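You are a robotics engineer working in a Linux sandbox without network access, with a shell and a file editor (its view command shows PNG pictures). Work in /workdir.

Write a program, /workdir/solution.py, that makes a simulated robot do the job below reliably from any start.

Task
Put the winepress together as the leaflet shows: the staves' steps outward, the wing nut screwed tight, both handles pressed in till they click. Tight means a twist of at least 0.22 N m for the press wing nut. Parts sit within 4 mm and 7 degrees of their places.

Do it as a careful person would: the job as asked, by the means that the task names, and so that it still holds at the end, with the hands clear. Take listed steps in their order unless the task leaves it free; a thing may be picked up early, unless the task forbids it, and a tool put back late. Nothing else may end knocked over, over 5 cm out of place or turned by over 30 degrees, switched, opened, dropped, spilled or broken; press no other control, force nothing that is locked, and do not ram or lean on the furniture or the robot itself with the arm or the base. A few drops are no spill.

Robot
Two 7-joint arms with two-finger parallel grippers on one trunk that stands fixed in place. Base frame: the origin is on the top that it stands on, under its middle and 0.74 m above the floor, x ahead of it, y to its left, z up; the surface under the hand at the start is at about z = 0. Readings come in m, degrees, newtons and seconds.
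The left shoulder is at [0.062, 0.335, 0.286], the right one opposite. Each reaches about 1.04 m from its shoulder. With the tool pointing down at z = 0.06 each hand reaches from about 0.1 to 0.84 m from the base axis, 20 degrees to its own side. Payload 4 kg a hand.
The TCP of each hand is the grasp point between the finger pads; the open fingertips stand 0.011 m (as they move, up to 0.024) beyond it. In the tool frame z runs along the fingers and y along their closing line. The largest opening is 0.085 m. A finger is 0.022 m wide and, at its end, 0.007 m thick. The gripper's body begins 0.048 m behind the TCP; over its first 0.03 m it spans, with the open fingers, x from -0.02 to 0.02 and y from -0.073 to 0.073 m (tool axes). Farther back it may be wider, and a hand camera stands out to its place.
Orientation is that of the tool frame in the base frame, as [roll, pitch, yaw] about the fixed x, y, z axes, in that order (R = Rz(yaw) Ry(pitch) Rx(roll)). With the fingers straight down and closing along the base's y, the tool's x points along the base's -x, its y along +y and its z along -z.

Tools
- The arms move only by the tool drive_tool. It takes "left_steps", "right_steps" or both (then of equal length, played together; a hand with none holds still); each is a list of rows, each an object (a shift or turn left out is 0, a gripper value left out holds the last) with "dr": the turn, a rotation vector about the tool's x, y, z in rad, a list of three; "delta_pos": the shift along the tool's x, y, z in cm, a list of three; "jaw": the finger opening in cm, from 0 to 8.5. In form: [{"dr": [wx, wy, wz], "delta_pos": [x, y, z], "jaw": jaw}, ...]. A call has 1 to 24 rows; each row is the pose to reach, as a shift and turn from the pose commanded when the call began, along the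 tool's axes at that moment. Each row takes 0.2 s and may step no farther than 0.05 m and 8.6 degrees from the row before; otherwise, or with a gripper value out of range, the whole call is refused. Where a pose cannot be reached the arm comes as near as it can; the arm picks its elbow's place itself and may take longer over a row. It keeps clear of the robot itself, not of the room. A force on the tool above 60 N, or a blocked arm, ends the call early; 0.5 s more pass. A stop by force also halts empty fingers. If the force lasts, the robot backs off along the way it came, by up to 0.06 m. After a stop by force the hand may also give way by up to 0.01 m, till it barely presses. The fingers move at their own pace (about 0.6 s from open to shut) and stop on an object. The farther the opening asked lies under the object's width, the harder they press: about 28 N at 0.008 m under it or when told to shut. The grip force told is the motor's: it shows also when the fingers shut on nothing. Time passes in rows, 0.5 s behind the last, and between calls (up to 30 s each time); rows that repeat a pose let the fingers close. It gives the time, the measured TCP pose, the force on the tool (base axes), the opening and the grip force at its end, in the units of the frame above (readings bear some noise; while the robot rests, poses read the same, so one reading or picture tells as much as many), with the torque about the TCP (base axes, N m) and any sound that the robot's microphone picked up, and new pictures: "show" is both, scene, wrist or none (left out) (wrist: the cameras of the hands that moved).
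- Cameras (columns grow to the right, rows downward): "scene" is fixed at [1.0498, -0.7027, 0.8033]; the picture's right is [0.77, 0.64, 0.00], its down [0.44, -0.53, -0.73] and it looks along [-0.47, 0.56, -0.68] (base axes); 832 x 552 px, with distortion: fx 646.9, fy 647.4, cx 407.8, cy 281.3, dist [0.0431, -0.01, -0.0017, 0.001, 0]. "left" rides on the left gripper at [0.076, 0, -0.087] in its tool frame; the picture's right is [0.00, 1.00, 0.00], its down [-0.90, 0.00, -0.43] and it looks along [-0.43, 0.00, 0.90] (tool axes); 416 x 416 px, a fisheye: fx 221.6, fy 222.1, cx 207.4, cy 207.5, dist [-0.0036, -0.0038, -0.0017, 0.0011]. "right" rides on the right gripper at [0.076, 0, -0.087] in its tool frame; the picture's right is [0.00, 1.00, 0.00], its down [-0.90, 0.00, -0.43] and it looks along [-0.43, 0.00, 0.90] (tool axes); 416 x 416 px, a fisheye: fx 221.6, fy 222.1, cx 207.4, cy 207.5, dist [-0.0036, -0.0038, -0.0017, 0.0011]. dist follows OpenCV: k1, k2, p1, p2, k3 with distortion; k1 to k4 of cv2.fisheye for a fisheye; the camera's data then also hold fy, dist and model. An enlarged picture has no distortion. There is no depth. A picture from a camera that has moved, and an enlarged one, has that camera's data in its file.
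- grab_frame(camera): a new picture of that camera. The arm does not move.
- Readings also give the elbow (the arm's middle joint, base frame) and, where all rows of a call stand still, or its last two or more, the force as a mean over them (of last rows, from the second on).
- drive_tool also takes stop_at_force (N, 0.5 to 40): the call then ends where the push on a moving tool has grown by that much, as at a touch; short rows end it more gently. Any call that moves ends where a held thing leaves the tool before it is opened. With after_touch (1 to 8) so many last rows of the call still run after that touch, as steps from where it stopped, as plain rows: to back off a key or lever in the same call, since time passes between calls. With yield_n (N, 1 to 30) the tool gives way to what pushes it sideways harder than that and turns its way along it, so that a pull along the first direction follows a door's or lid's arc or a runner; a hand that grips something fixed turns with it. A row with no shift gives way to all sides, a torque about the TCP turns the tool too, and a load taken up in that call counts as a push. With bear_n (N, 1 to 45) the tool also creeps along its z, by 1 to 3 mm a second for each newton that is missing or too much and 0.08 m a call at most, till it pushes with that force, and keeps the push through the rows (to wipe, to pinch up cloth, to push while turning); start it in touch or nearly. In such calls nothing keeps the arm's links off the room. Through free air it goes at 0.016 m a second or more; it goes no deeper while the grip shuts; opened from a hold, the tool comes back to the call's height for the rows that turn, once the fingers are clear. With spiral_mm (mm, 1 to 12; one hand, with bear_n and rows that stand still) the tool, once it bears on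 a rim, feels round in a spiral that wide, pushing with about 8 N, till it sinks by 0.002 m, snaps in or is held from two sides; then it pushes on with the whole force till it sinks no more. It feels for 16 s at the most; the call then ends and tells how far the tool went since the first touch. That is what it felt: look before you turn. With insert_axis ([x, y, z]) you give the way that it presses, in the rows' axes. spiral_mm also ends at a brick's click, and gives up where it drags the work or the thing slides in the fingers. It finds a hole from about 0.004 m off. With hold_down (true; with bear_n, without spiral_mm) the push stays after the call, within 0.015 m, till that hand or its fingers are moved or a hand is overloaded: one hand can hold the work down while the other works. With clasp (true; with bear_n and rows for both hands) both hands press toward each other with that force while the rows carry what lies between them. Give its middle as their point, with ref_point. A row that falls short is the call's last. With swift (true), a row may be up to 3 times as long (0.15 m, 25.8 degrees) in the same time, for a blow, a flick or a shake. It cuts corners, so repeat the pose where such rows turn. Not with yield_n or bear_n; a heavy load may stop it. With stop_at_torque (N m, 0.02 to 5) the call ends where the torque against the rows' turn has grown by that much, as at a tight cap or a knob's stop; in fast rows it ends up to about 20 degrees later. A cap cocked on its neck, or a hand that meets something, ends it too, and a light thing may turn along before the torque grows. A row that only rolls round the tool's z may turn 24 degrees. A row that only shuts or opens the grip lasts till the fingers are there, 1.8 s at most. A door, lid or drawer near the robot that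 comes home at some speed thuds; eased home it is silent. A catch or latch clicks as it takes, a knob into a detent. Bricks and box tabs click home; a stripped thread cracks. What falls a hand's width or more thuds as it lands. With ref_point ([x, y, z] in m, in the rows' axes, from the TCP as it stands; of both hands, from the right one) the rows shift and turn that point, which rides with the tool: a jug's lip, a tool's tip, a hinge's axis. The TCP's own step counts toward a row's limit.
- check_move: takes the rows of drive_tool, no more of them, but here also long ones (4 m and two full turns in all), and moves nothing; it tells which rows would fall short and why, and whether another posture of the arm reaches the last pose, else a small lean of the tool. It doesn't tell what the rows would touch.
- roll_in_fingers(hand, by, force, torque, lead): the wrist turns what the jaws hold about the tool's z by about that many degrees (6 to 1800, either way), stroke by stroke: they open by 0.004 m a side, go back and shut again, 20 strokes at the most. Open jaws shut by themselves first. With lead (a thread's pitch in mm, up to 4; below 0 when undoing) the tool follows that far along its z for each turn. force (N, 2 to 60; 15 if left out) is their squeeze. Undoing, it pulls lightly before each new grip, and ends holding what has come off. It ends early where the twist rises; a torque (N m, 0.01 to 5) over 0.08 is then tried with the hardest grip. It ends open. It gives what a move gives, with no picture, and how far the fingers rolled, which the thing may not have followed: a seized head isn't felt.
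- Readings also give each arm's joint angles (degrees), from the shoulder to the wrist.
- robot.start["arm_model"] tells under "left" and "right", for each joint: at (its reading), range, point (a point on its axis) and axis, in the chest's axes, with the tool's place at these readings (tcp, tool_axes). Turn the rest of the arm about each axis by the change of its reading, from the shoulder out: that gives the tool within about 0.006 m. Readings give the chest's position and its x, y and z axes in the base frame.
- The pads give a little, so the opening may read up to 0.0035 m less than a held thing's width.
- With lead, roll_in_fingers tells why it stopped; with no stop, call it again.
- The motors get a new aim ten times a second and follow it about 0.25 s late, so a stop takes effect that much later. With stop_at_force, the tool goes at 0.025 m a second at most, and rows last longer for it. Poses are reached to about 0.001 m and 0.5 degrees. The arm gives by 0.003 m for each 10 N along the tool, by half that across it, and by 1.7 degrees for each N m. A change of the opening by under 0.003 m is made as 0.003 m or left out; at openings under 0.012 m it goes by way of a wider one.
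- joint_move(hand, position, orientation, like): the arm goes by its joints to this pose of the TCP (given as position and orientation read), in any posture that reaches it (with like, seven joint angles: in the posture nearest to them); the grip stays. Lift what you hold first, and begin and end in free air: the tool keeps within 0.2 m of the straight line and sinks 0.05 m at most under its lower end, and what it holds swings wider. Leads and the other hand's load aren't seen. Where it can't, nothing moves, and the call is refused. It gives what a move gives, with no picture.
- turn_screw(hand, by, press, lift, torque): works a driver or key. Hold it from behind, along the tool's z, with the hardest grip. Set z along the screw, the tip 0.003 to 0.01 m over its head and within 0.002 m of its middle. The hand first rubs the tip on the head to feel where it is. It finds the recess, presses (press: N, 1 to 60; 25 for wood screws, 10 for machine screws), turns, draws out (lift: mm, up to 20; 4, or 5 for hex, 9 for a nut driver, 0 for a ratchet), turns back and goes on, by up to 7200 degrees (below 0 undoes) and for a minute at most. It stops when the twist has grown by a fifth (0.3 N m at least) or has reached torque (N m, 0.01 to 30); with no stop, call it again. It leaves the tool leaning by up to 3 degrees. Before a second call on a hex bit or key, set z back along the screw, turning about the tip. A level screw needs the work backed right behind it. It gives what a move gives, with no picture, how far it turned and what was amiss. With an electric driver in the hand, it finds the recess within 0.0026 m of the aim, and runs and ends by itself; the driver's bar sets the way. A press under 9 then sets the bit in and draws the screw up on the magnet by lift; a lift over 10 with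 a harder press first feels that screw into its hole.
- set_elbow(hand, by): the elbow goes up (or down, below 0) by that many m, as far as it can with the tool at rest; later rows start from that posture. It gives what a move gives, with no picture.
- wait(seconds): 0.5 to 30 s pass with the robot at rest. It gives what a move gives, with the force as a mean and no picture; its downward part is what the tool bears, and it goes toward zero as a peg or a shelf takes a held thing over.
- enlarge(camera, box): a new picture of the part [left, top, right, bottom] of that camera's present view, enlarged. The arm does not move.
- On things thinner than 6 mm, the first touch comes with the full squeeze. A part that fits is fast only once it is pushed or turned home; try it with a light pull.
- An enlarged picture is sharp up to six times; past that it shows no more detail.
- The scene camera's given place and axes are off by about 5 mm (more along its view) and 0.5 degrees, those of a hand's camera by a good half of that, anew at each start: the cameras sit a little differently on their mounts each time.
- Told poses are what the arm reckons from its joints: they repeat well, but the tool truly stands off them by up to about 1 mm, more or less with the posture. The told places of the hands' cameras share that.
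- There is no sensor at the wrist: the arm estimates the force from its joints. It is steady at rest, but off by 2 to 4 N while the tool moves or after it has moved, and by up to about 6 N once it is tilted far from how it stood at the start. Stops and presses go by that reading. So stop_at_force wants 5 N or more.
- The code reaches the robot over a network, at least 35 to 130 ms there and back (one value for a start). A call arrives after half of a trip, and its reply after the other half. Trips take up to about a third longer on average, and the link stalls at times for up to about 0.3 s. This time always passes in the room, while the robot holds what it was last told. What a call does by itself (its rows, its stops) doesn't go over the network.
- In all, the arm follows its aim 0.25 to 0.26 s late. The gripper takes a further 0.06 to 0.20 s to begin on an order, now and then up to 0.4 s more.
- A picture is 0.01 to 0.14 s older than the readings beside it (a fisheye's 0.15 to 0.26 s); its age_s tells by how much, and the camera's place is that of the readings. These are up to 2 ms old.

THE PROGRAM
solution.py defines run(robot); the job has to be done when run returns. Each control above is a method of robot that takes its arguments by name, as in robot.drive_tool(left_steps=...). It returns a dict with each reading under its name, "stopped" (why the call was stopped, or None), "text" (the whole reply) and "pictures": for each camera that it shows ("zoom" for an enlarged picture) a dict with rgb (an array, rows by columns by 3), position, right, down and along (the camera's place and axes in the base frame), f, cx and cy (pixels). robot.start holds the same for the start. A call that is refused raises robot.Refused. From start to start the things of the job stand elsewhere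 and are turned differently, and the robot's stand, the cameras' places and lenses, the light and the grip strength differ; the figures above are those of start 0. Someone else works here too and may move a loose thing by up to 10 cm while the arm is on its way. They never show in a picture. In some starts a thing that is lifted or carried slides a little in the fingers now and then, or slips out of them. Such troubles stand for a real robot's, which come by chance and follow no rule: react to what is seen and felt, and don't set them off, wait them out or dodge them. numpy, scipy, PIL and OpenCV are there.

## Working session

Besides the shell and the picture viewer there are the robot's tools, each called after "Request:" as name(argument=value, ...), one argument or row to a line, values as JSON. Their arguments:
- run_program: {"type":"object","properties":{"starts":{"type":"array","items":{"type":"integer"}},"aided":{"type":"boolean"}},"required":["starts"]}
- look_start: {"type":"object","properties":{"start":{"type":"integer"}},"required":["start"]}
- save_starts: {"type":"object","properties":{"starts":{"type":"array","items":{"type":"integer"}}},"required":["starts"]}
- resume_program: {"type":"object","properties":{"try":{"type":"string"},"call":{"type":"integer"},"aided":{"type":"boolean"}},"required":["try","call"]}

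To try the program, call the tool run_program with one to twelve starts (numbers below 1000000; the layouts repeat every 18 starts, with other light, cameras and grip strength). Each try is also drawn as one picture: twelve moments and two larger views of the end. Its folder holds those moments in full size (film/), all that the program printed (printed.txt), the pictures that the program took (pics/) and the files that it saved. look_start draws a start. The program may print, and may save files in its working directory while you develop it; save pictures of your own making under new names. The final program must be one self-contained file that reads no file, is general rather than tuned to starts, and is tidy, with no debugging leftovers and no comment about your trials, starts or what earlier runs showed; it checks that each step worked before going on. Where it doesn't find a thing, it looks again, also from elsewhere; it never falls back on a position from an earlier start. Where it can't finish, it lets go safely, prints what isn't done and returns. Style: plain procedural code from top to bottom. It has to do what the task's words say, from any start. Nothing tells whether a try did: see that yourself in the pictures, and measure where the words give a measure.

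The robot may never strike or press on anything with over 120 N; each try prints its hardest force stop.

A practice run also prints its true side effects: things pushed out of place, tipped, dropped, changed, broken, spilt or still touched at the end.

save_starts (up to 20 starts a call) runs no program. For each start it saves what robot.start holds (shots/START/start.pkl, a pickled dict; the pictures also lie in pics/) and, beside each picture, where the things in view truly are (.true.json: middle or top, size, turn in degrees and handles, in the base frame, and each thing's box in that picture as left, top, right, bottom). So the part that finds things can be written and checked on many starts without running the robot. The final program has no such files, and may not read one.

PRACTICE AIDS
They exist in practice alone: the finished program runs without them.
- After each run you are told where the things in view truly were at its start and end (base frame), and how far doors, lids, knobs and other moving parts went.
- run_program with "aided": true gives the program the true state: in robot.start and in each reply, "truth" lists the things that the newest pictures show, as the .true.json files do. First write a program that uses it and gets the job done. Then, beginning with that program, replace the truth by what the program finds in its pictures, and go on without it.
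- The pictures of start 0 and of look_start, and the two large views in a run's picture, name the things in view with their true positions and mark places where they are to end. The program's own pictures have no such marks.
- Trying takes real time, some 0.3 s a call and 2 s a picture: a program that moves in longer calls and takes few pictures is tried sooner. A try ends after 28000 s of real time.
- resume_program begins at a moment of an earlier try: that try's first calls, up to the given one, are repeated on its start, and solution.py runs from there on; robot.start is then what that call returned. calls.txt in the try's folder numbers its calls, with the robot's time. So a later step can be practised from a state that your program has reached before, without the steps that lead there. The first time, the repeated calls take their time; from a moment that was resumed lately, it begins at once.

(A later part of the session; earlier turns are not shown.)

```bash
cd /workdir/dev; ls -la; wc -l *.py; cat mk; cat a_geom.py b_shapes.py
```

```text
total 67384
drwxr-xr-x 2 agent agent    4096 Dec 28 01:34 .
drwxr-xr-x 7 agent agent    4096 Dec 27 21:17 ..
-rw-r--r-- 1 agent agent    2119 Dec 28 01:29 a_geom.py
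-rw-r--r-- 1 agent agent     557 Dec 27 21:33 an.py
-rw-r--r-- 1 agent agent    6171 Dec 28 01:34 b_shapes.py
-rw-r--r-- 1 agent agent    2229 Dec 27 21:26 ba.py
-rw-r--r-- 1 agent agent    2165 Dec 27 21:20 base.py
-rw-r--r-- 1 agent agent   10766 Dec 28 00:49 big.pkl
-rw-r--r-- 1 agent agent     211 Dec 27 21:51 build.py
-rw-r--r-- 1 agent agent    7203 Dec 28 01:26 c_parts.py
-rw-r--r-- 1 agent agent     293 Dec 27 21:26 cal0.pkl
-rw-r--r-- 1 agent agent    1032 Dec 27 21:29 cal1.pkl
-rw-r--r-- 1 agent agent   24601 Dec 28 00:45 cals.pkl
-rw-r--r-- 1 agent agent   10512 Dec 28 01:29 d_fit.py
-rw-r--r-- 1 agent agent    9352 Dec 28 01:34 e_arm.py
-rw-r--r-- 1 agent agent   17220 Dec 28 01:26 f_find.py
-rw-r--r-- 1 agent agent    9896 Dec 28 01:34 g_plan.py
-rw-r--r-- 1 agent agent   16521 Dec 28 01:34 h_task.py
-rw-r--r-- 1 agent agent    1929 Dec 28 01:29 lib.py
-rw-r--r-- 1 agent agent    1633 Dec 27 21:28 m1.py
-rw-r--r-- 1 agent agent    2165 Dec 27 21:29 m2.py
-rw-r--r-- 1 agent agent    2746 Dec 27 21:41 m3.py
-rw-r--r-- 1 agent agent    7913 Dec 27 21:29 meas.py
-rwxr-xr-x 1 agent agent     351 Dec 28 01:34 mk
-rw-r--r-- 1 agent agent     813 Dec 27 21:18 mont.py
-rw-r--r-- 1 agent agent    1212 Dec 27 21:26 rect.py
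-rw-r--r-- 1 agent agent 9726273 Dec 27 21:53 s1.pkl
-rw-r--r-- 1 agent agent 9729082 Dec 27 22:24 s2.pkl
-rw-r--r-- 1 agent agent 9792260 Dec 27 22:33 s3.pkl
-rw-r--r-- 1 agent agent 9821248 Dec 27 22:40 s4.pkl
-rw-r--r-- 1 agent agent 9837593 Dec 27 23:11 s5.pkl
-rw-r--r-- 1 agent agent 9837651 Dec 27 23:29 s6.pkl
-rw-r--r-- 1 agent agent 9843636 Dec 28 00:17 s7.pkl
-rw-r--r-- 1 agent agent    7977 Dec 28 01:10 world0.pkl
-rw-r--r-- 1 agent agent    7977 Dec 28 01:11 world1.pkl
-rw-r--r-- 1 agent agent    7969 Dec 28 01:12 world10.pkl
-rw-r--r-- 1 agent agent    7970 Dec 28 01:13 world11.pkl
-rw-r--r-- 1 agent agent    7973 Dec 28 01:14 world13.pkl
-rw-r--r-- 1 agent agent    7979 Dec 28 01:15 world14.pkl
-rw-r--r-- 1 agent agent    7973 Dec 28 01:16 world16.pkl
-rw-r--r-- 1 agent agent    7970 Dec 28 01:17 world17.pkl
-rw-r--r-- 1 agent agent    7670 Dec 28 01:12 world2.pkl
-rw-r--r-- 1 agent agent    7970 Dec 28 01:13 world3.pkl
-rw-r--r-- 1 agent agent    7976 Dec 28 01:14 world4.pkl
-rw-r--r-- 1 agent agent    7974 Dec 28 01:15 world5.pkl
-rw-r--r-- 1 agent agent    7972 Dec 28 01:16 world6.pkl
-rw-r--r-- 1 agent agent    7973 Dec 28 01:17 world7.pkl
-rw-r--r-- 1 agent agent    7970 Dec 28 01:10 world8.pkl
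-rw-r--r-- 1 agent agent    7975 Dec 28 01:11 world9.pkl
-rw-r--r-- 1 agent agent     773 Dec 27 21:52 x1.py
-rw-r--r-- 1 agent agent    3659 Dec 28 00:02 x10.py
-rw-r--r-- 1 agent agent     851 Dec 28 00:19 x11.py
-rw-r--r-- 1 agent agent    2272 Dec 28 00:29 x12.py
-rw-r--r-- 1 agent agent    1802 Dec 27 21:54 x2.py
-rw-r--r-- 1 agent agent    1452 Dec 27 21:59 x3.py
-rw-r--r-- 1 agent agent    2376 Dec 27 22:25 x4.py
-rw-r--r-- 1 agent agent    2022 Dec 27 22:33 x5.py
-rw-r--r-- 1 agent agent    1538 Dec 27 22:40 x6.py
-rw-r--r-- 1 agent agent    1218 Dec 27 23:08 x7.py
-rw-r--r-- 1 agent agent    1719 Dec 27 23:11 x8.py
-rw-r--r-- 1 agent agent    1467 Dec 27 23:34 x9.py
-rw-r--r-- 1 agent agent    1711 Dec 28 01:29 x_dev.py
-rw-r--r-- 1 agent agent    5316 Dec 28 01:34 y_log.py
    90 a_geom.py
    11 an.py
   138 b_shapes.py
    38 ba.py
    40 base.py
     5 build.py
   144 c_parts.py
   208 d_fit.py
   240 e_arm.py
   374 f_find.py
   202 g_plan.py
   377 h_task.py
    28 lib.py
    22 m1.py
    20 m2.py
    37 m3.py
   112 meas.py
    13 mont.py
    19 rect.py
    16 x1.py
    42 x10.py
    15 x11.py
    34 x12.py
    24 x2.py
    22 x3.py
    26 x4.py
    22 x5.py
    21 x6.py
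    17 x7.py
    24 x8.py
    22 x9.py
    32 x_dev.py
    77 y_log.py
  2512 total
#!/bin/bash
cd /workdir
if [ "$1" = final ]; then python3 dev/build.py a_geom b_shapes c_parts d_fit e_arm f_find g_plan h_task
else python3 dev/build.py a_geom b_shapes c_parts d_fit e_arm f_find g_plan h_task x_dev y_log
[ -n "$1" ] && echo "RESUME='/workdir/runs/$1.pkl'" >> solution.py; fi
python3 -m pyflakes solution.py 2>/dev/null | head; true
"""Assembles the winepress kit: staves, hoops, plate, blocks, collar, wing nut and handles.

Lengths are in metres, angles in radians unless a name says degrees, poses are 4 x 4 matrices.
Parts are found by matching edge models of them to the camera pictures.
"""
import functools
import re

import cv2
import numpy as np
from scipy.spatial.transform import Rotation

X, Y, Z = np.eye(3)
MM = 0.001
DEG = np.pi / 180


# ---------------------------------------------------------------- poses

def frame(position=(0, 0, 0), rotation=None):
    pose = np.eye(4)
    pose[:3, 3] = position
    if rotation is not None:
        pose[:3, :3] = rotation
    return pose


def turn(vector):
    return Rotation.from_rotvec(np.asarray(vector, float)).as_matrix()


def turn_vector(rotation):
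    return Rotation.from_matrix(rotation[:3, :3]).as_rotvec()


def upright(position, yaw=0.0):
    return frame(position, turn(Z * yaw))


def inverse(pose):
    return frame(-pose[:3, :3].T @ pose[:3, 3], pose[:3, :3].T)


def carry(pose, points):
    return np.asarray(points, float) @ pose[:3, :3].T + pose[:3, 3]


def shifted(pose, shift):
    return frame(pose[:3, 3] + shift, pose[:3, :3])


def unit(vector):
    vector = np.asarray(vector, float)
    return vector / np.maximum(np.linalg.norm(vector, axis=-1, keepdims=True), 1e-12)


def wrap(angle, period=2 * np.pi):
    return (angle + period / 2) % period - period / 2


def heading(vector):
    return float(np.arctan2(vector[1], vector[0]))


def level(angle):
    return np.array([np.cos(angle), np.sin(angle), 0.0])


def yaw_of(pose):
    return heading(pose[:3, 0])


def angle_between(a, b):
    return float(np.arccos(np.clip(unit(a) @ unit(b), -1, 1)))


def tilt_of(pose):
    return angle_between(pose[:3, 2], Z)


def swing(a, b):
    """The shortest turn that takes direction a to direction b."""
    axis = np.cross(a, b)
    if np.linalg.norm(axis) < 1e-9:
        axis = np.cross(a, X if abs(unit(a)[0]) < 0.9 else Y)
    return turn(unit(axis) * angle_between(a, b))


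def distance(a, b):
    return float(np.linalg.norm(np.asarray(a) - np.asarray(b)))


# ---------------------------------------------------------------- edge models
# A model holds edge samples (point and tangent), turned profiles whose outline depends on the
# view, and convex solids that hide what is behind them. Its sizes are given in millimetres.

def line(a, b, step=3.0):
    a, b = np.array(a, float), np.array(b, float)
    count = max(1, int(round(distance(a, b) / step)) - 1)
    points = a + np.outer(np.arange(1, count + 1) / (count + 1), b - a)
    return np.hstack([points * MM, np.tile(unit(b - a), (count, 1))])


def path(points, step=3.0):
    return np.vstack([line(a, b, step) for a, b in zip(points[:-1], points[1:])])


def rectangle(x0, x1, y0, y1, z, step=3.0):
    return path([(x0, y0, z), (x1, y0, z), (x1, y1, z), (x0, y1, z), (x0, y0, z)], step)


def circle(radius, z, count, x=0.0):
    a = (np.arange(count) + 0.5) * 2 * np.pi / count
    points = np.column_stack([x + radius * np.cos(a), radius * np.sin(a), np.full(count, z)])
    return np.hstack([points * MM, np.column_stack([-np.sin(a), np.cos(a), 0 * a])])


def spun(edges, angle):
    return np.hstack([edges[:, :3] @ turn(Z * angle).T, edges[:, 3:] @ turn(Z * angle).T])


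def box(x0, x1, y0, y1, z0, z1, pose=np.eye(4)):
    middle = np.array([x0 + x1, y0 + y1, z0 + z1]) * MM / 2
    half = np.abs([x1 - x0, y1 - y0, z1 - z0]) * MM / 2
    return dict(middle=carry(pose, middle), normals=np.vstack([pose[:3, :3].T, -pose[:3, :3].T]),
                reach=np.tile(half, 2), radius=np.linalg.norm(half))


def drum(radius, z0, z1, pose=np.eye(4), sides=16):
    normals = np.array([level(2 * np.pi * k / sides) for k in range(sides)] + [Z, -Z])
    side = radius * MM * np.cos(np.pi / sides)
    half = abs(z1 - z0) * MM / 2
    return dict(middle=carry(pose, Z * (z0 + z1) * MM / 2), normals=normals @ pose[:3, :3].T,
                reach=np.array([side] * sides + [half, half]), radius=np.hypot(radius * MM, half))


def ring_wall(inner, outer, z0, z1, pieces=20):
    half = inner * np.tan(np.pi / pieces)
    far = np.sqrt(outer ** 2 - half ** 2)
    return [box(inner, far, -half, half, z0, z1, upright((0, 0, 0), 2 * np.pi * k / pieces))
            for k in range(pieces)]


def make_model(edges, solids, profiles=()):
    """profiles: pairs of (radius, height) points of a surface turned about the part's z."""
    rows = []
    for (r0, z0), (r1, z1) in profiles:
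        samples = line((r0, 0, z0), (r1, 0, z1), 2.5)
        rows.append(samples[:, [0, 2, 3, 5]])
    edges = np.vstack(edges)
    turned = np.vstack(rows) if rows else np.zeros((0, 4))
    points = np.vstack([edges[:, :3]] + [circle(r / MM, z / MM, 8)[:, :3] for r, z in turned[:, :2]])
    middle = (points.min(0) + points.max(0)) / 2
    return dict(edges=edges, turned=turned, solids=list(solids), points=points, middle=middle,
                radius=np.linalg.norm(points - middle, axis=1).max())


def outline(model, eye):
    """Edge samples of a model as seen from eye, both in the part's own frame."""
    r, z, dr, dz = model['turned'].T
    if len(r) == 0:
        return model['edges']
    cosine = (r + (eye[2] - z) * dr / dz) / max(np.hypot(eye[0], eye[1]), 1e-9)
    keep = np.abs(cosine) < 0.9
    r, z, dr, dz, cosine = r[keep], z[keep], dr[keep], dz[keep], cosine[keep]
    rows = [model['edges']]
    for side in (1, -1):
        a = heading(eye) + side * np.arccos(cosine)
        rows.append(np.column_stack([r * np.cos(a), r * np.sin(a), z, dr * np.cos(a), dr * np.sin(a), dz]))
    return np.vstack(rows)


def placed(solids, pose):
    return [dict(s, middle=carry(pose, s['middle']), normals=s['normals'] @ pose[:3, :3].T) for s in solids]


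def joined(model, part, pose):
    """A model with a part fixed to it at a pose."""
    rotation = pose[:3, :3]
    edges = np.hstack([carry(pose, part['edges'][:, :3]), part['edges'][:, 3:] @ rotation.T])
    both = dict(model, edges=np.vstack([model['edges'], edges]), solids=model['solids'] + placed(part['solids'], pose),
                points=np.vstack([model['points'], carry(pose, part['points'])]))
    if np.hypot(*pose[:2, 3]) < 2 * MM:
        both['turned'] = np.vstack([model['turned'], part['turned'] + (0, pose[2, 3], 0, 0)])
    both['radius'] = np.linalg.norm(both['points'] - model['middle'], axis=1).max()
    return both


def hidden(points, eye, solids, slack=0.4 * MM):
    """Which points have a solid, shrunk by slack, between them and the eye."""
    covered = np.zeros(len(points), bool)
    if not solids or not len(points):
        return covered
    rays = points - eye
    length = np.linalg.norm(rays, axis=1)
    rays = rays / length[:, None]
    middles = np.array([s['middle'] for s in solids]) - eye
    radii = np.array([s['radius'] for s in solids]) - min(slack, 0)
    along = rays @ middles.T
    near = ((middles ** 2).sum(1) - along ** 2 < radii ** 2) & (along < length[:, None] + radii)
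    for k in np.flatnonzero(near.any(0)):
        solid, index = solids[k], np.flatnonzero(near[:, k] & ~covered)
        slope = rays[index] @ solid['normals'].T
        slope[np.abs(slope) < 1e-9] = 1e-9
        cut = (solid['reach'] - slack + solid['normals'] @ middles[k]) / slope
        enter = np.where(slope < 0, cut, 0).max(1)
        leave = np.where(slope > 0, cut, length[index, None]).min(1)
        covered[index[enter < np.minimum(leave, length[index])]] = True
    return covered


def gap(points, solids, most=0.03):
    """How near the points come to the solids, up to most; below 0 they are inside one."""
    if not solids:
        return most
    middles = np.array([s['middle'] for s in solids])
    outside = np.maximum(0, np.maximum(points.min(0) - middles, middles - points.max(0)))
    bounds = np.linalg.norm(outside, axis=1) - [s['radius'] for s in solids]
    for k in np.argsort(bounds):
        if bounds[k] > most:
            break
        solid = solids[k]
        beyond = (points - solid['middle']) @ solid['normals'].T - solid['reach']
        least = beyond.max(1).min()
        if 0 < least < most and len(solid['reach']) == 6:
            least = np.linalg.norm(np.maximum(beyond, 0), axis=1).min()
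        most = min(most, least)
    return most
```

```bash
cd /workdir/dev; cat c_parts.py d_fit.py
```

```text
# ---------------------------------------------------------------- the kit and the hand
# A part's origin is the middle of its underside; a handle's is the tip of its peg.

SOCKET_RADIUS, SOCKET_FLOOR, SOCKET_TOP, SPINDLE_TOP = 55.45 * MM, 36 * MM, 54.3 * MM, 176.4 * MM
STAVE_TOP, MAT_TOP = 136 * MM, 8 * MM
HOLDERS = [(x, 56 * k) for x in (55, 125) for k in range(-2, 3)]
NAME = dict(stave='stave', wide='wide hoop', narrow='narrow hoop', plate='press plate', block='press block',
            collar='thrust collar', nut='wing nut', handle='handle')
HANDLE_PROFILE = [(4.3, 0), (4.9, 1.5), (4.9, 11.2), (8.9, 11.8), (8.2, 17), (10.5, 31), (11, 44), (7.8, 51.5)]


def stand_model():
    socket = np.vstack([rectangle(46.8, 64.1, -12.1, 12.1, 54.3, 4),
                        path([(50, -15.4, 54.3), (67.6, -15.4, 54.3), (67.6, 15.4, 54.3), (50, 15.4, 54.3)], 4)])
    edges = [circle(89.8, 48.4, 80), circle(86, 48.4, 80), circle(5.1, 176.4, 12)]
    solids = [drum(6.55, 54, 175), drum(49, 36, 54.3, sides=10), drum(88, 25, 36), drum(76, 0, 25)]
    for k in range(10):
        place = upright((0, 0, 0), k * 36 * DEG)
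        edges.append(spun(socket, k * 36 * DEG))
        solids += [box(64.3, 67.6, -15.4, 15.4, 36, 54.3, place), box(46.8, 67.6, 12.3, 15.4, 36, 54.3, place),
                   box(46.8, 67.6, -15.4, -12.3, 36, 54.3, place)]
    return make_model(edges, solids + ring_wall(86, 90.5, 30, 48.4), [((6.55, 57), (6.55, 171))])


def spout_model():
    return make_model([circle(5.3, 14, 14)], [drum(5.3, -4, 14)], [((5.3, -1), (5.3, 15))])


def stave_model():
    side = [(-8.5, 0), (8.5, 0), (8.5, 39.8), (5.2, 39.8), (5.2, 78), (2.25, 78), (2.25, 92.5),
            (-1.8, 100), (-8.5, 100), (-8.5, 0)]
    edges = [path([(x, y, z) for x, z in side], 2.5) for y in (-12, 12)]
    edges += [line((x, -12, z), (x, 12, z), 2.5) for x, z in side[:-1]]
    return make_model(edges, [box(-8.5, x, -12, 12, 0, z) for x, z in side[2:8:2] + [side[7]]])


def holder_model():
    walls = [box(9.6 * s, 14 * s, -17.5, 17.5, 0, 10) for s in (1, -1)]
    walls += [box(-14, 14, 13 * s, 17.5 * s, 0, 10) for s in (1, -1)]
    return make_model([rectangle(-14, 14, -17.5, 17.5, 10, 7)], walls)


def hoop_model(inner, outer, tip, half, high):
    lug = np.vstack([path([(outer + 1, -half, z), (tip, -half, z), (tip, half, z), (outer + 1, half, z)], 2)
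                     for z in (0, high)])
    edges = [circle(r, z, 80) for r in (inner, outer) for z in (0, 14)] + [lug, spun(lug, np.pi)]
    lugs = [box(s * (inner + 1), s * tip, -half, half, 0, high) for s in (1, -1)]
    return make_model(edges, ring_wall(inner, outer, 0, 14, 30) + lugs)


def plate_model():
    edges = [circle(44, 12.6, 70), circle(44, 0, 70), circle(15, 45, 30), circle(6.9, 45, 20)]
    return make_model(edges, [drum(44, 0, 12.6), drum(15, 0, 45)], [((15, 14), (15, 45))])


def block_model(half, high, hole):
    edges = [rectangle(-half, half, -half, half, z, 2.5) for z in (0, high)] + [circle(hole, high, 20)]
    edges += [line((i * half, j * half, 0), (i * half, j * half, high), 2.5) for i in (1, -1) for j in (1, -1)]
    return make_model(edges, [box(-half, half, -half, half, 0, high)])


def collar_model():
    return make_model([circle(19, 9, 50), circle(19, 0, 50), circle(8, 9, 24)], [drum(19, 0, 9)])


def nut_model():
    arm = np.vstack([path([(14, -9.65, z), (57.6, -9.65, z), (57.6, 9.65, z), (14, 9.65, z)], 2.5)
                     for z in (0, 15.8)] + [circle(5.1, 15.8, 16, 46)])
    edges = [arm, spun(arm, np.pi), circle(16, 18, 40), circle(6.6, 18, 20), circle(16, 0, 40)]
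    return make_model(edges, [box(-57.6, 57.6, -9.65, 9.65, 0, 15.8), drum(16, 0, 18)], [((16, 0), (16, 18))])


def handle_model():
    edges = [circle(4.3, 0, 10), circle(8.9, 11.5, 20), circle(7.8, 51.5, 18)]
    solids = [drum(4.6, 0, 12), drum(8.2, 11.5, 51), drum(10.2, 30, 45)]
    pieces = list(zip(HANDLE_PROFILE[:-1], HANDLE_PROFILE[1:]))
    return make_model(edges, solids, pieces[1:2] + pieces[3:])


def mat_model(long, wide, fixture, places):
    mat = make_model([rectangle(-long, long, -wide, wide, 8, 8)], [box(-long, long, -wide, wide, -20, 8)])
    for x, y in places:
        mat = joined(mat, fixture, frame((x * MM, y * MM, MAT_TOP)))
    return mat


def leaflet_model():
    sheet = path([(0, -208, 10), (0, 208, 10), (-152, 208, 261), (-152, -208, 261), (0, -208, 10)], 10)
    foot = [line((-15, y, 3), (-185, y, 3), 10) for y in (-208, 208)]
    slope = frame((0, 0, 10 * MM), turn(Y * -np.arctan2(152, 251)))
    return make_model([sheet] + foot, [box(-8, 0, -208, 208, 0, 294, slope), box(-190, 0, -208, 208, -20, 3)])


def tub_model():
    edges = [line((-115, s * 84, 70), (115, s * 84, 70), 8) for s in (1, -1)]
    edges += [line((s * 133, -66, 70), (s * 133, 66, 70), 8) for s in (1, -1)]
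    return make_model(edges, [box(-133, 133, -84, 84, 0, 70), box(-110, 110, -70, 70, 0, 100)])


MODEL = dict(stand=stand_model(), spout=spout_model(), stave=stave_model(), plate=plate_model(),
             wide=hoop_model(63.9, 66.35, 86.7, 6.7, 13.4), narrow=hoop_model(60.8, 63.6, 83.3, 6.9, 14),
             block=block_model(21.75, 25, 7.45), collar=collar_model(), nut=nut_model(), handle=handle_model(),
             rack=mat_model(163, 139, holder_model(), HOLDERS),
             mat=mat_model(163, 148.5, block_model(11, 9.5, 5.75), [(-56, -105), (-121, -105)]),
             leaflet=leaflet_model(), tub=tub_model())


def fingertip(opening):
    """How far the fingertips stand beyond the TCP."""
    return 12 * MM + 0.93 * (np.sqrt((57.15 * MM) ** 2 - (opening / 2 - 4.9 * MM) ** 2) - 43.05 * MM)


def hand_boxes(opening):
    """The gripper as boxes in the tool frame, from the pads to the camera."""
    u, t = opening / 2 / MM, fingertip(opening) / MM
    boxes = [box(-x, x, s * y0, s * y1, z0, z1) for x, y0, y1, z0, z1 in
             ((11, u, u + 6.5, t - 37.5, t), (8, u + 6.5, u + 13, t - 42, t - 6)) for s in (1, -1)]
    pins = np.array([(0, 12.7, -72), (0, u + 7.5, t - 43), (0, u + 26, t - 49), (0, 62 + 0.12 * u, -63 - 0.57 * u)])
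    for side in (pins, pins * (1, -1, 1)):
        for a, b, x in zip(side[:-1], side[1:], (18, 15, 14)):
            boxes.append(box(-x, x, -7, 7, -4, distance(a, b) + 4, frame(a * MM, swing(Z, b - a))))
    return boxes + [box(-19, 19, -43, 43, -100, -47), box(-36, 36, -36, 36, -200, -100),
                    box(-42, 42, -42, 42, -340, -200), box(-56, -36, -17, 17, -118, -80),
                    box(35, 84, -45, 45, -162, -140), box(62, 99, -15, 15, -116, -80)]


def skin(boxes, step):
    """Points on the surfaces of boxes."""
    points = []
    for solid in boxes:
        axes = [np.linspace(-half, half, 2 + int(2 * half / step)) for half in solid['reach'][:3]]
        grid = np.stack(np.meshgrid(*axes, indexing='ij'), -1)
        outer = np.ones(grid.shape[:3], bool)
        outer[1:-1, 1:-1, 1:-1] = False
        points.append(solid['middle'] + grid[outer] @ solid['normals'][:3])
    return np.vstack(points)


@functools.lru_cache(64)
def hand_points(opening):
    boxes = hand_boxes(opening)
    return np.vstack([skin(boxes[:4], 7 * MM), skin(boxes[4:11], 10 * MM), skin(boxes[11:], 25 * MM)])


# ---------------------------------------------------------------- pictures and edge fitting

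MOUNT = {}
FINE = (3 * MM, 2 * MM, 1.2 * MM)


def make_view(picture, camera, solids=()):
    """A picture with its camera's data; solids are the robot's parts that may be in the way."""
    u, _, vt = np.linalg.svd(np.column_stack([picture['right'], picture['down'], picture['along']]))
    image = cv2.GaussianBlur(np.asarray(picture['rgb'], np.float32), (0, 0), 0.7)
    return dict(camera=camera, told=frame(picture['position'], u @ vt), nudge=np.zeros(6), image=image,
                f=np.array([picture['f'], picture.get('fy', picture['f'])]),
                c=np.array([picture['cx'], picture['cy']]), lens=picture.get('model'),
                dist=picture.get('dist'), solids=list(solids))


def small_move(twist):
    return frame(twist[:3], turn(twist[3:]))


def camera_pose(view):
    return view['told'] @ small_move(MOUNT[view['camera']]['offset'] + view['nudge'])


def pixels(view, points):
    """Pixel places of points given in the camera's frame."""
    x, y, z = points[..., 0], points[..., 1], np.maximum(points[..., 2], 1e-4)
    k = view['dist']
    if view['lens'] == 'fisheye':
        r = np.maximum(np.hypot(x, y), 1e-9)
        a = np.arctan2(r, points[..., 2])
        s = a * a
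        gain = a * (1 + s * (k[0] + s * (k[1] + s * (k[2] + s * k[3])))) / r
        x, y = x * gain, y * gain
    else:
        x, y = x / z, y / z
        if view['lens']:
            s = np.minimum(x * x + y * y, 1.2)
            gain = 1 + s * (k[0] + s * (k[1] + s * k[4]))
            x, y = (x * gain + 2 * k[2] * x * y + k[3] * (s + 2 * x * x),
                    y * gain + k[2] * (s + 2 * y * y) + 2 * k[3] * x * y)
    return np.stack([x, y], -1) * view['f'] + view['c']


def project(view, points):
    return pixels(view, carry(inverse(camera_pose(view)), points))


def in_picture(view, uv, margin=3):
    height, width = view['image'].shape[:2]
    inside = ((uv >= margin) & (uv <= np.array([width, height]) - 1 - margin)).all(-1)
    if view['lens'] == 'fisheye':
        inside &= np.linalg.norm(uv - view['c'], axis=-1) < 1.02 * view['f'][0]
    return inside


def sample(image, uv):
    return cv2.remap(image, uv.astype(np.float32), None, cv2.INTER_LINEAR, borderMode=cv2.BORDER_REPLICATE)


def seen_edges(view, body, others):
    """The body's edge samples that this view can show, in the body's own frame."""
    eye = camera_pose(view)[:3, 3]
    own_eye = carry(inverse(body['pose']), eye)
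    edges = outline(body['model'], own_eye)
    sight = unit(edges[:, :3] - own_eye)
    points = carry(body['pose'], edges[:, :3])
    keep = in_picture(view, project(view, points)) & (np.abs((sight * edges[:, 3:]).sum(1)) < 0.95)
    edges, points = edges[keep], points[keep]
    keep = ~hidden(edges[:, :3], own_eye, body['model']['solids'])
    keep &= ~hidden(points, eye, view['solids'], 0.0)
    for other in others:
        if other is not body:
            back = inverse(other['pose'])
            keep &= ~hidden(carry(back, points), carry(back, eye), other['model']['solids'])
    return edges[keep]


def match_edges(view, pose, edges, reach):
    """Looks across each edge sample, up to reach, for the picture's edge.

    Gives each sample's place, the direction it was searched in (camera axes), how far off the
    edge was found, and how clear it is (0 to 1).
    """
    relative = inverse(camera_pose(view)) @ pose
    points = carry(relative, edges[:, :3])
    uv = pixels(view, points)
    slopes = np.stack([pixels(view, points + 1e-5 * axis) - uv for axis in (X, Y, Z)], -1) / 1e-5
    tangent = unit(np.einsum('nij,nj->ni', slopes, edges[:, 3:] @ relative[:3, :3].T))
    normal = tangent[:, ::-1] * (1, -1)
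    across = np.einsum('ni,nij->nj', normal, slopes)
    scale = np.linalg.norm(across, axis=1)
    span = np.maximum(reach * scale, 2.0)
    steps = int(np.clip(np.ceil(np.median(span)), 4, 24))
    pitch = span / steps
    offsets = np.arange(-steps - 3, steps + 4)[None] * pitch[:, None]
    places = uv[:, None] + offsets[..., None] * normal[:, None]
    spread = np.clip(0.5 * MM * scale, 0.7, 2.0)[:, None, None] * tangent[:, None]
    strips = [sample(view['image'], places + k * spread) for k in (-2, -1, 0, 1, 2)]
    profile = np.mean(strips, 0)
    light = profile[:, 2:-2].mean(-1) + 40
    wide = (profile[:, 4:] - profile[:, :-4] + profile[:, 3:-1] - profile[:, 1:-3]) / 6
    strength = np.linalg.norm(wide, axis=-1) / np.minimum(pitch, 1)[:, None] / light
    lengthwise = np.linalg.norm(strips[3] - strips[1], axis=-1)[:, 2:-2] / light
    lengthwise /= 2 * np.linalg.norm(spread, axis=-1)
    before, here, after = strength[:, :-2], strength[:, 1:-1], strength[:, 2:]
    clear = np.maximum(here - 0.7 * lengthwise[:, 1:-1] - 0.004, 0) * ((here >= before) & (here > after))
    clear = clear / (clear + 0.02)
    merit = clear * (here / here.max(1, keepdims=True).clip(1e-9)) ** 0.3
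    merit *= np.exp(-0.8 * (np.arange(-steps, steps + 1) / steps) ** 2)
    row, best = np.arange(len(uv)), merit.argmax(1)
    a, b, c = before[row, best], here[row, best], after[row, best]
    fraction = np.clip(0.5 * (a - c) / np.minimum(a - 2 * b + c, -1e-9), -0.5, 0.5)
    miss = (best - steps + fraction) * pitch / scale
    return points, across / scale[:, None], miss, clear[row, best], scale


def make_body(model, pose, freedom=None):
    """A model at a pose; freedom is its spread (shift and turn, base axes), None if it is fixed."""
    return dict(model=model, pose=np.array(pose, float), freedom=freedom)


def fit(views, bodies, reaches, others=(), cameras=(), nudged=False):
    """Moves the free bodies, and the mounts of the named cameras, till edges and pictures agree.

    With nudged, each view may also move by as much as an arm misjudges its own pose. Each body
    gets its support: the share of its visible edges that the pictures show.
    """
    free = [b for b in bodies if b['freedom'] is not None]
    starts = [b['pose'].copy() for b in free]
    size = 6 * (len(free) + len(cameras) + len(views) * nudged)
    column = {id(b): 6 * k for k, b in enumerate(free)}
    column.update({c: 6 * (len(free) + k) for k, c in enumerate(cameras)})
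    if nudged:
        column.update({id(v): 6 * (len(free) + len(cameras) + k) for k, v in enumerate(views)})
    everything = list(bodies) + [o for o in others if not any(o is b for b in bodies)]
    normal = np.eye(size)
    for reach in reaches:
        pairs = [(v, b, seen_edges(v, b, everything)) for v in views for b in bodies]
        pairs = [pair for pair in pairs if len(pair[2]) >= 4]
        for _ in range(2):
            prior, offset = np.zeros((size, size)), np.zeros(size)
            for body, start in zip(free, starts):
                at = slice(column[id(body)], column[id(body)] + 6)
                spread = np.asarray(body['freedom'], float)
                prior[at, at] = np.diag(spread ** -2.0) if spread.ndim == 1 else np.linalg.inv(spread)
                offset[at] = np.r_[body['pose'][:3, 3] - start[:3, 3], turn_vector(body['pose'] @ inverse(start))]
            for camera in cameras:
                at = slice(column[camera], column[camera] + 6)
                prior[at, at] = np.diag(MOUNT[camera]['spread'] ** -2.0)
                offset[at] = MOUNT[camera]['offset']
            for view in views if nudged else ():
                at = slice(column[id(view)], column[id(view)] + 6)
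                prior[at, at] = np.diag(np.repeat([0.3 * MM, 0.05 * DEG], 3) ** -2.0)
                offset[at] = view['nudge']
            rows, misses, weights, widths = [np.zeros((0, size))], [[]], [[]], [[]]
            for view, body, edges in pairs:
                points, across, miss, clear, scale = match_edges(view, body['pose'], edges, reach)
                block = np.zeros((len(miss), size))
                if id(body) in column:
                    eye = camera_pose(view)
                    way = across @ eye[:3, :3].T
                    lever = carry(eye, points) - body['pose'][:3, 3]
                    block[:, column[id(body)]:][:, :6] = np.hstack([way, np.cross(lever, way)])
                for key in (view['camera'], id(view)):
                    if key in column:
                        block[:, column[key]:][:, :6] = -np.hstack([across, np.cross(points, across)])
                noise = np.hypot(np.hypot(0.2 * MM, 0.4 / scale), 0.1 * reach)
                rows.append(block)
                misses.append(miss)
                weights.append(clear / noise ** 2 * min(1, 60 / len(miss)))
                widths.append(np.hypot(noise, 0.25 * reach))
            rows, misses, weights, widths = map(np.concatenate, (rows, misses, weights, widths))
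            step = np.zeros(size)
            for loose in (3, 2, 1, 1) if size else ():
                trust = weights / (1 + ((misses - rows @ step) / (widths * loose)) ** 2) ** 1.5
                normal = prior + rows.T @ (rows * trust[:, None])
                step = np.linalg.solve(normal, rows.T @ (trust * misses) - prior @ offset)
            for body in free:
                move = step[column[id(body)]:][:6]
                body['pose'] = frame(body['pose'][:3, 3] + move[:3], turn(move[3:]) @ body['pose'][:3, :3])
            for camera in cameras:
                MOUNT[camera]['offset'] = MOUNT[camera]['offset'] + step[column[camera]:][:6]
            for view in views if nudged else ():
                view['nudge'] = view['nudge'] + step[column[id(view)]:][:6]
    spread = np.sqrt(np.abs(np.diag(np.linalg.inv(normal)))) if size else None
    for body in bodies:
        body['support'], body['shown'] = support(views, body, everything)
        if id(body) in column:
            body['doubt'] = spread[column[id(body)]:][:6]


def support(views, body, others=()):
    """The share of a body's visible edges that lie on edges of the pictures, and their number."""
    votes = []
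    for view in views:
        edges = seen_edges(view, body, others)
        if len(edges) >= 4:
            _, _, miss, clear, scale = match_edges(view, body['pose'], edges, 1.2 * MM)
            votes.extend(np.minimum(2 * clear, 1) * (np.abs(miss) < np.maximum(0.8 * MM, 1 / scale)))
    return (float(np.mean(votes)) if votes else 0.0), len(votes)


def reset_mounts():
    for camera, shift, angle in (('left', 3, 0.35), ('right', 3, 0.35), ('scene', 8, 0.6)):
        MOUNT[camera] = dict(offset=np.zeros(6), spread=np.repeat([shift * MM, angle * DEG], 3))
```

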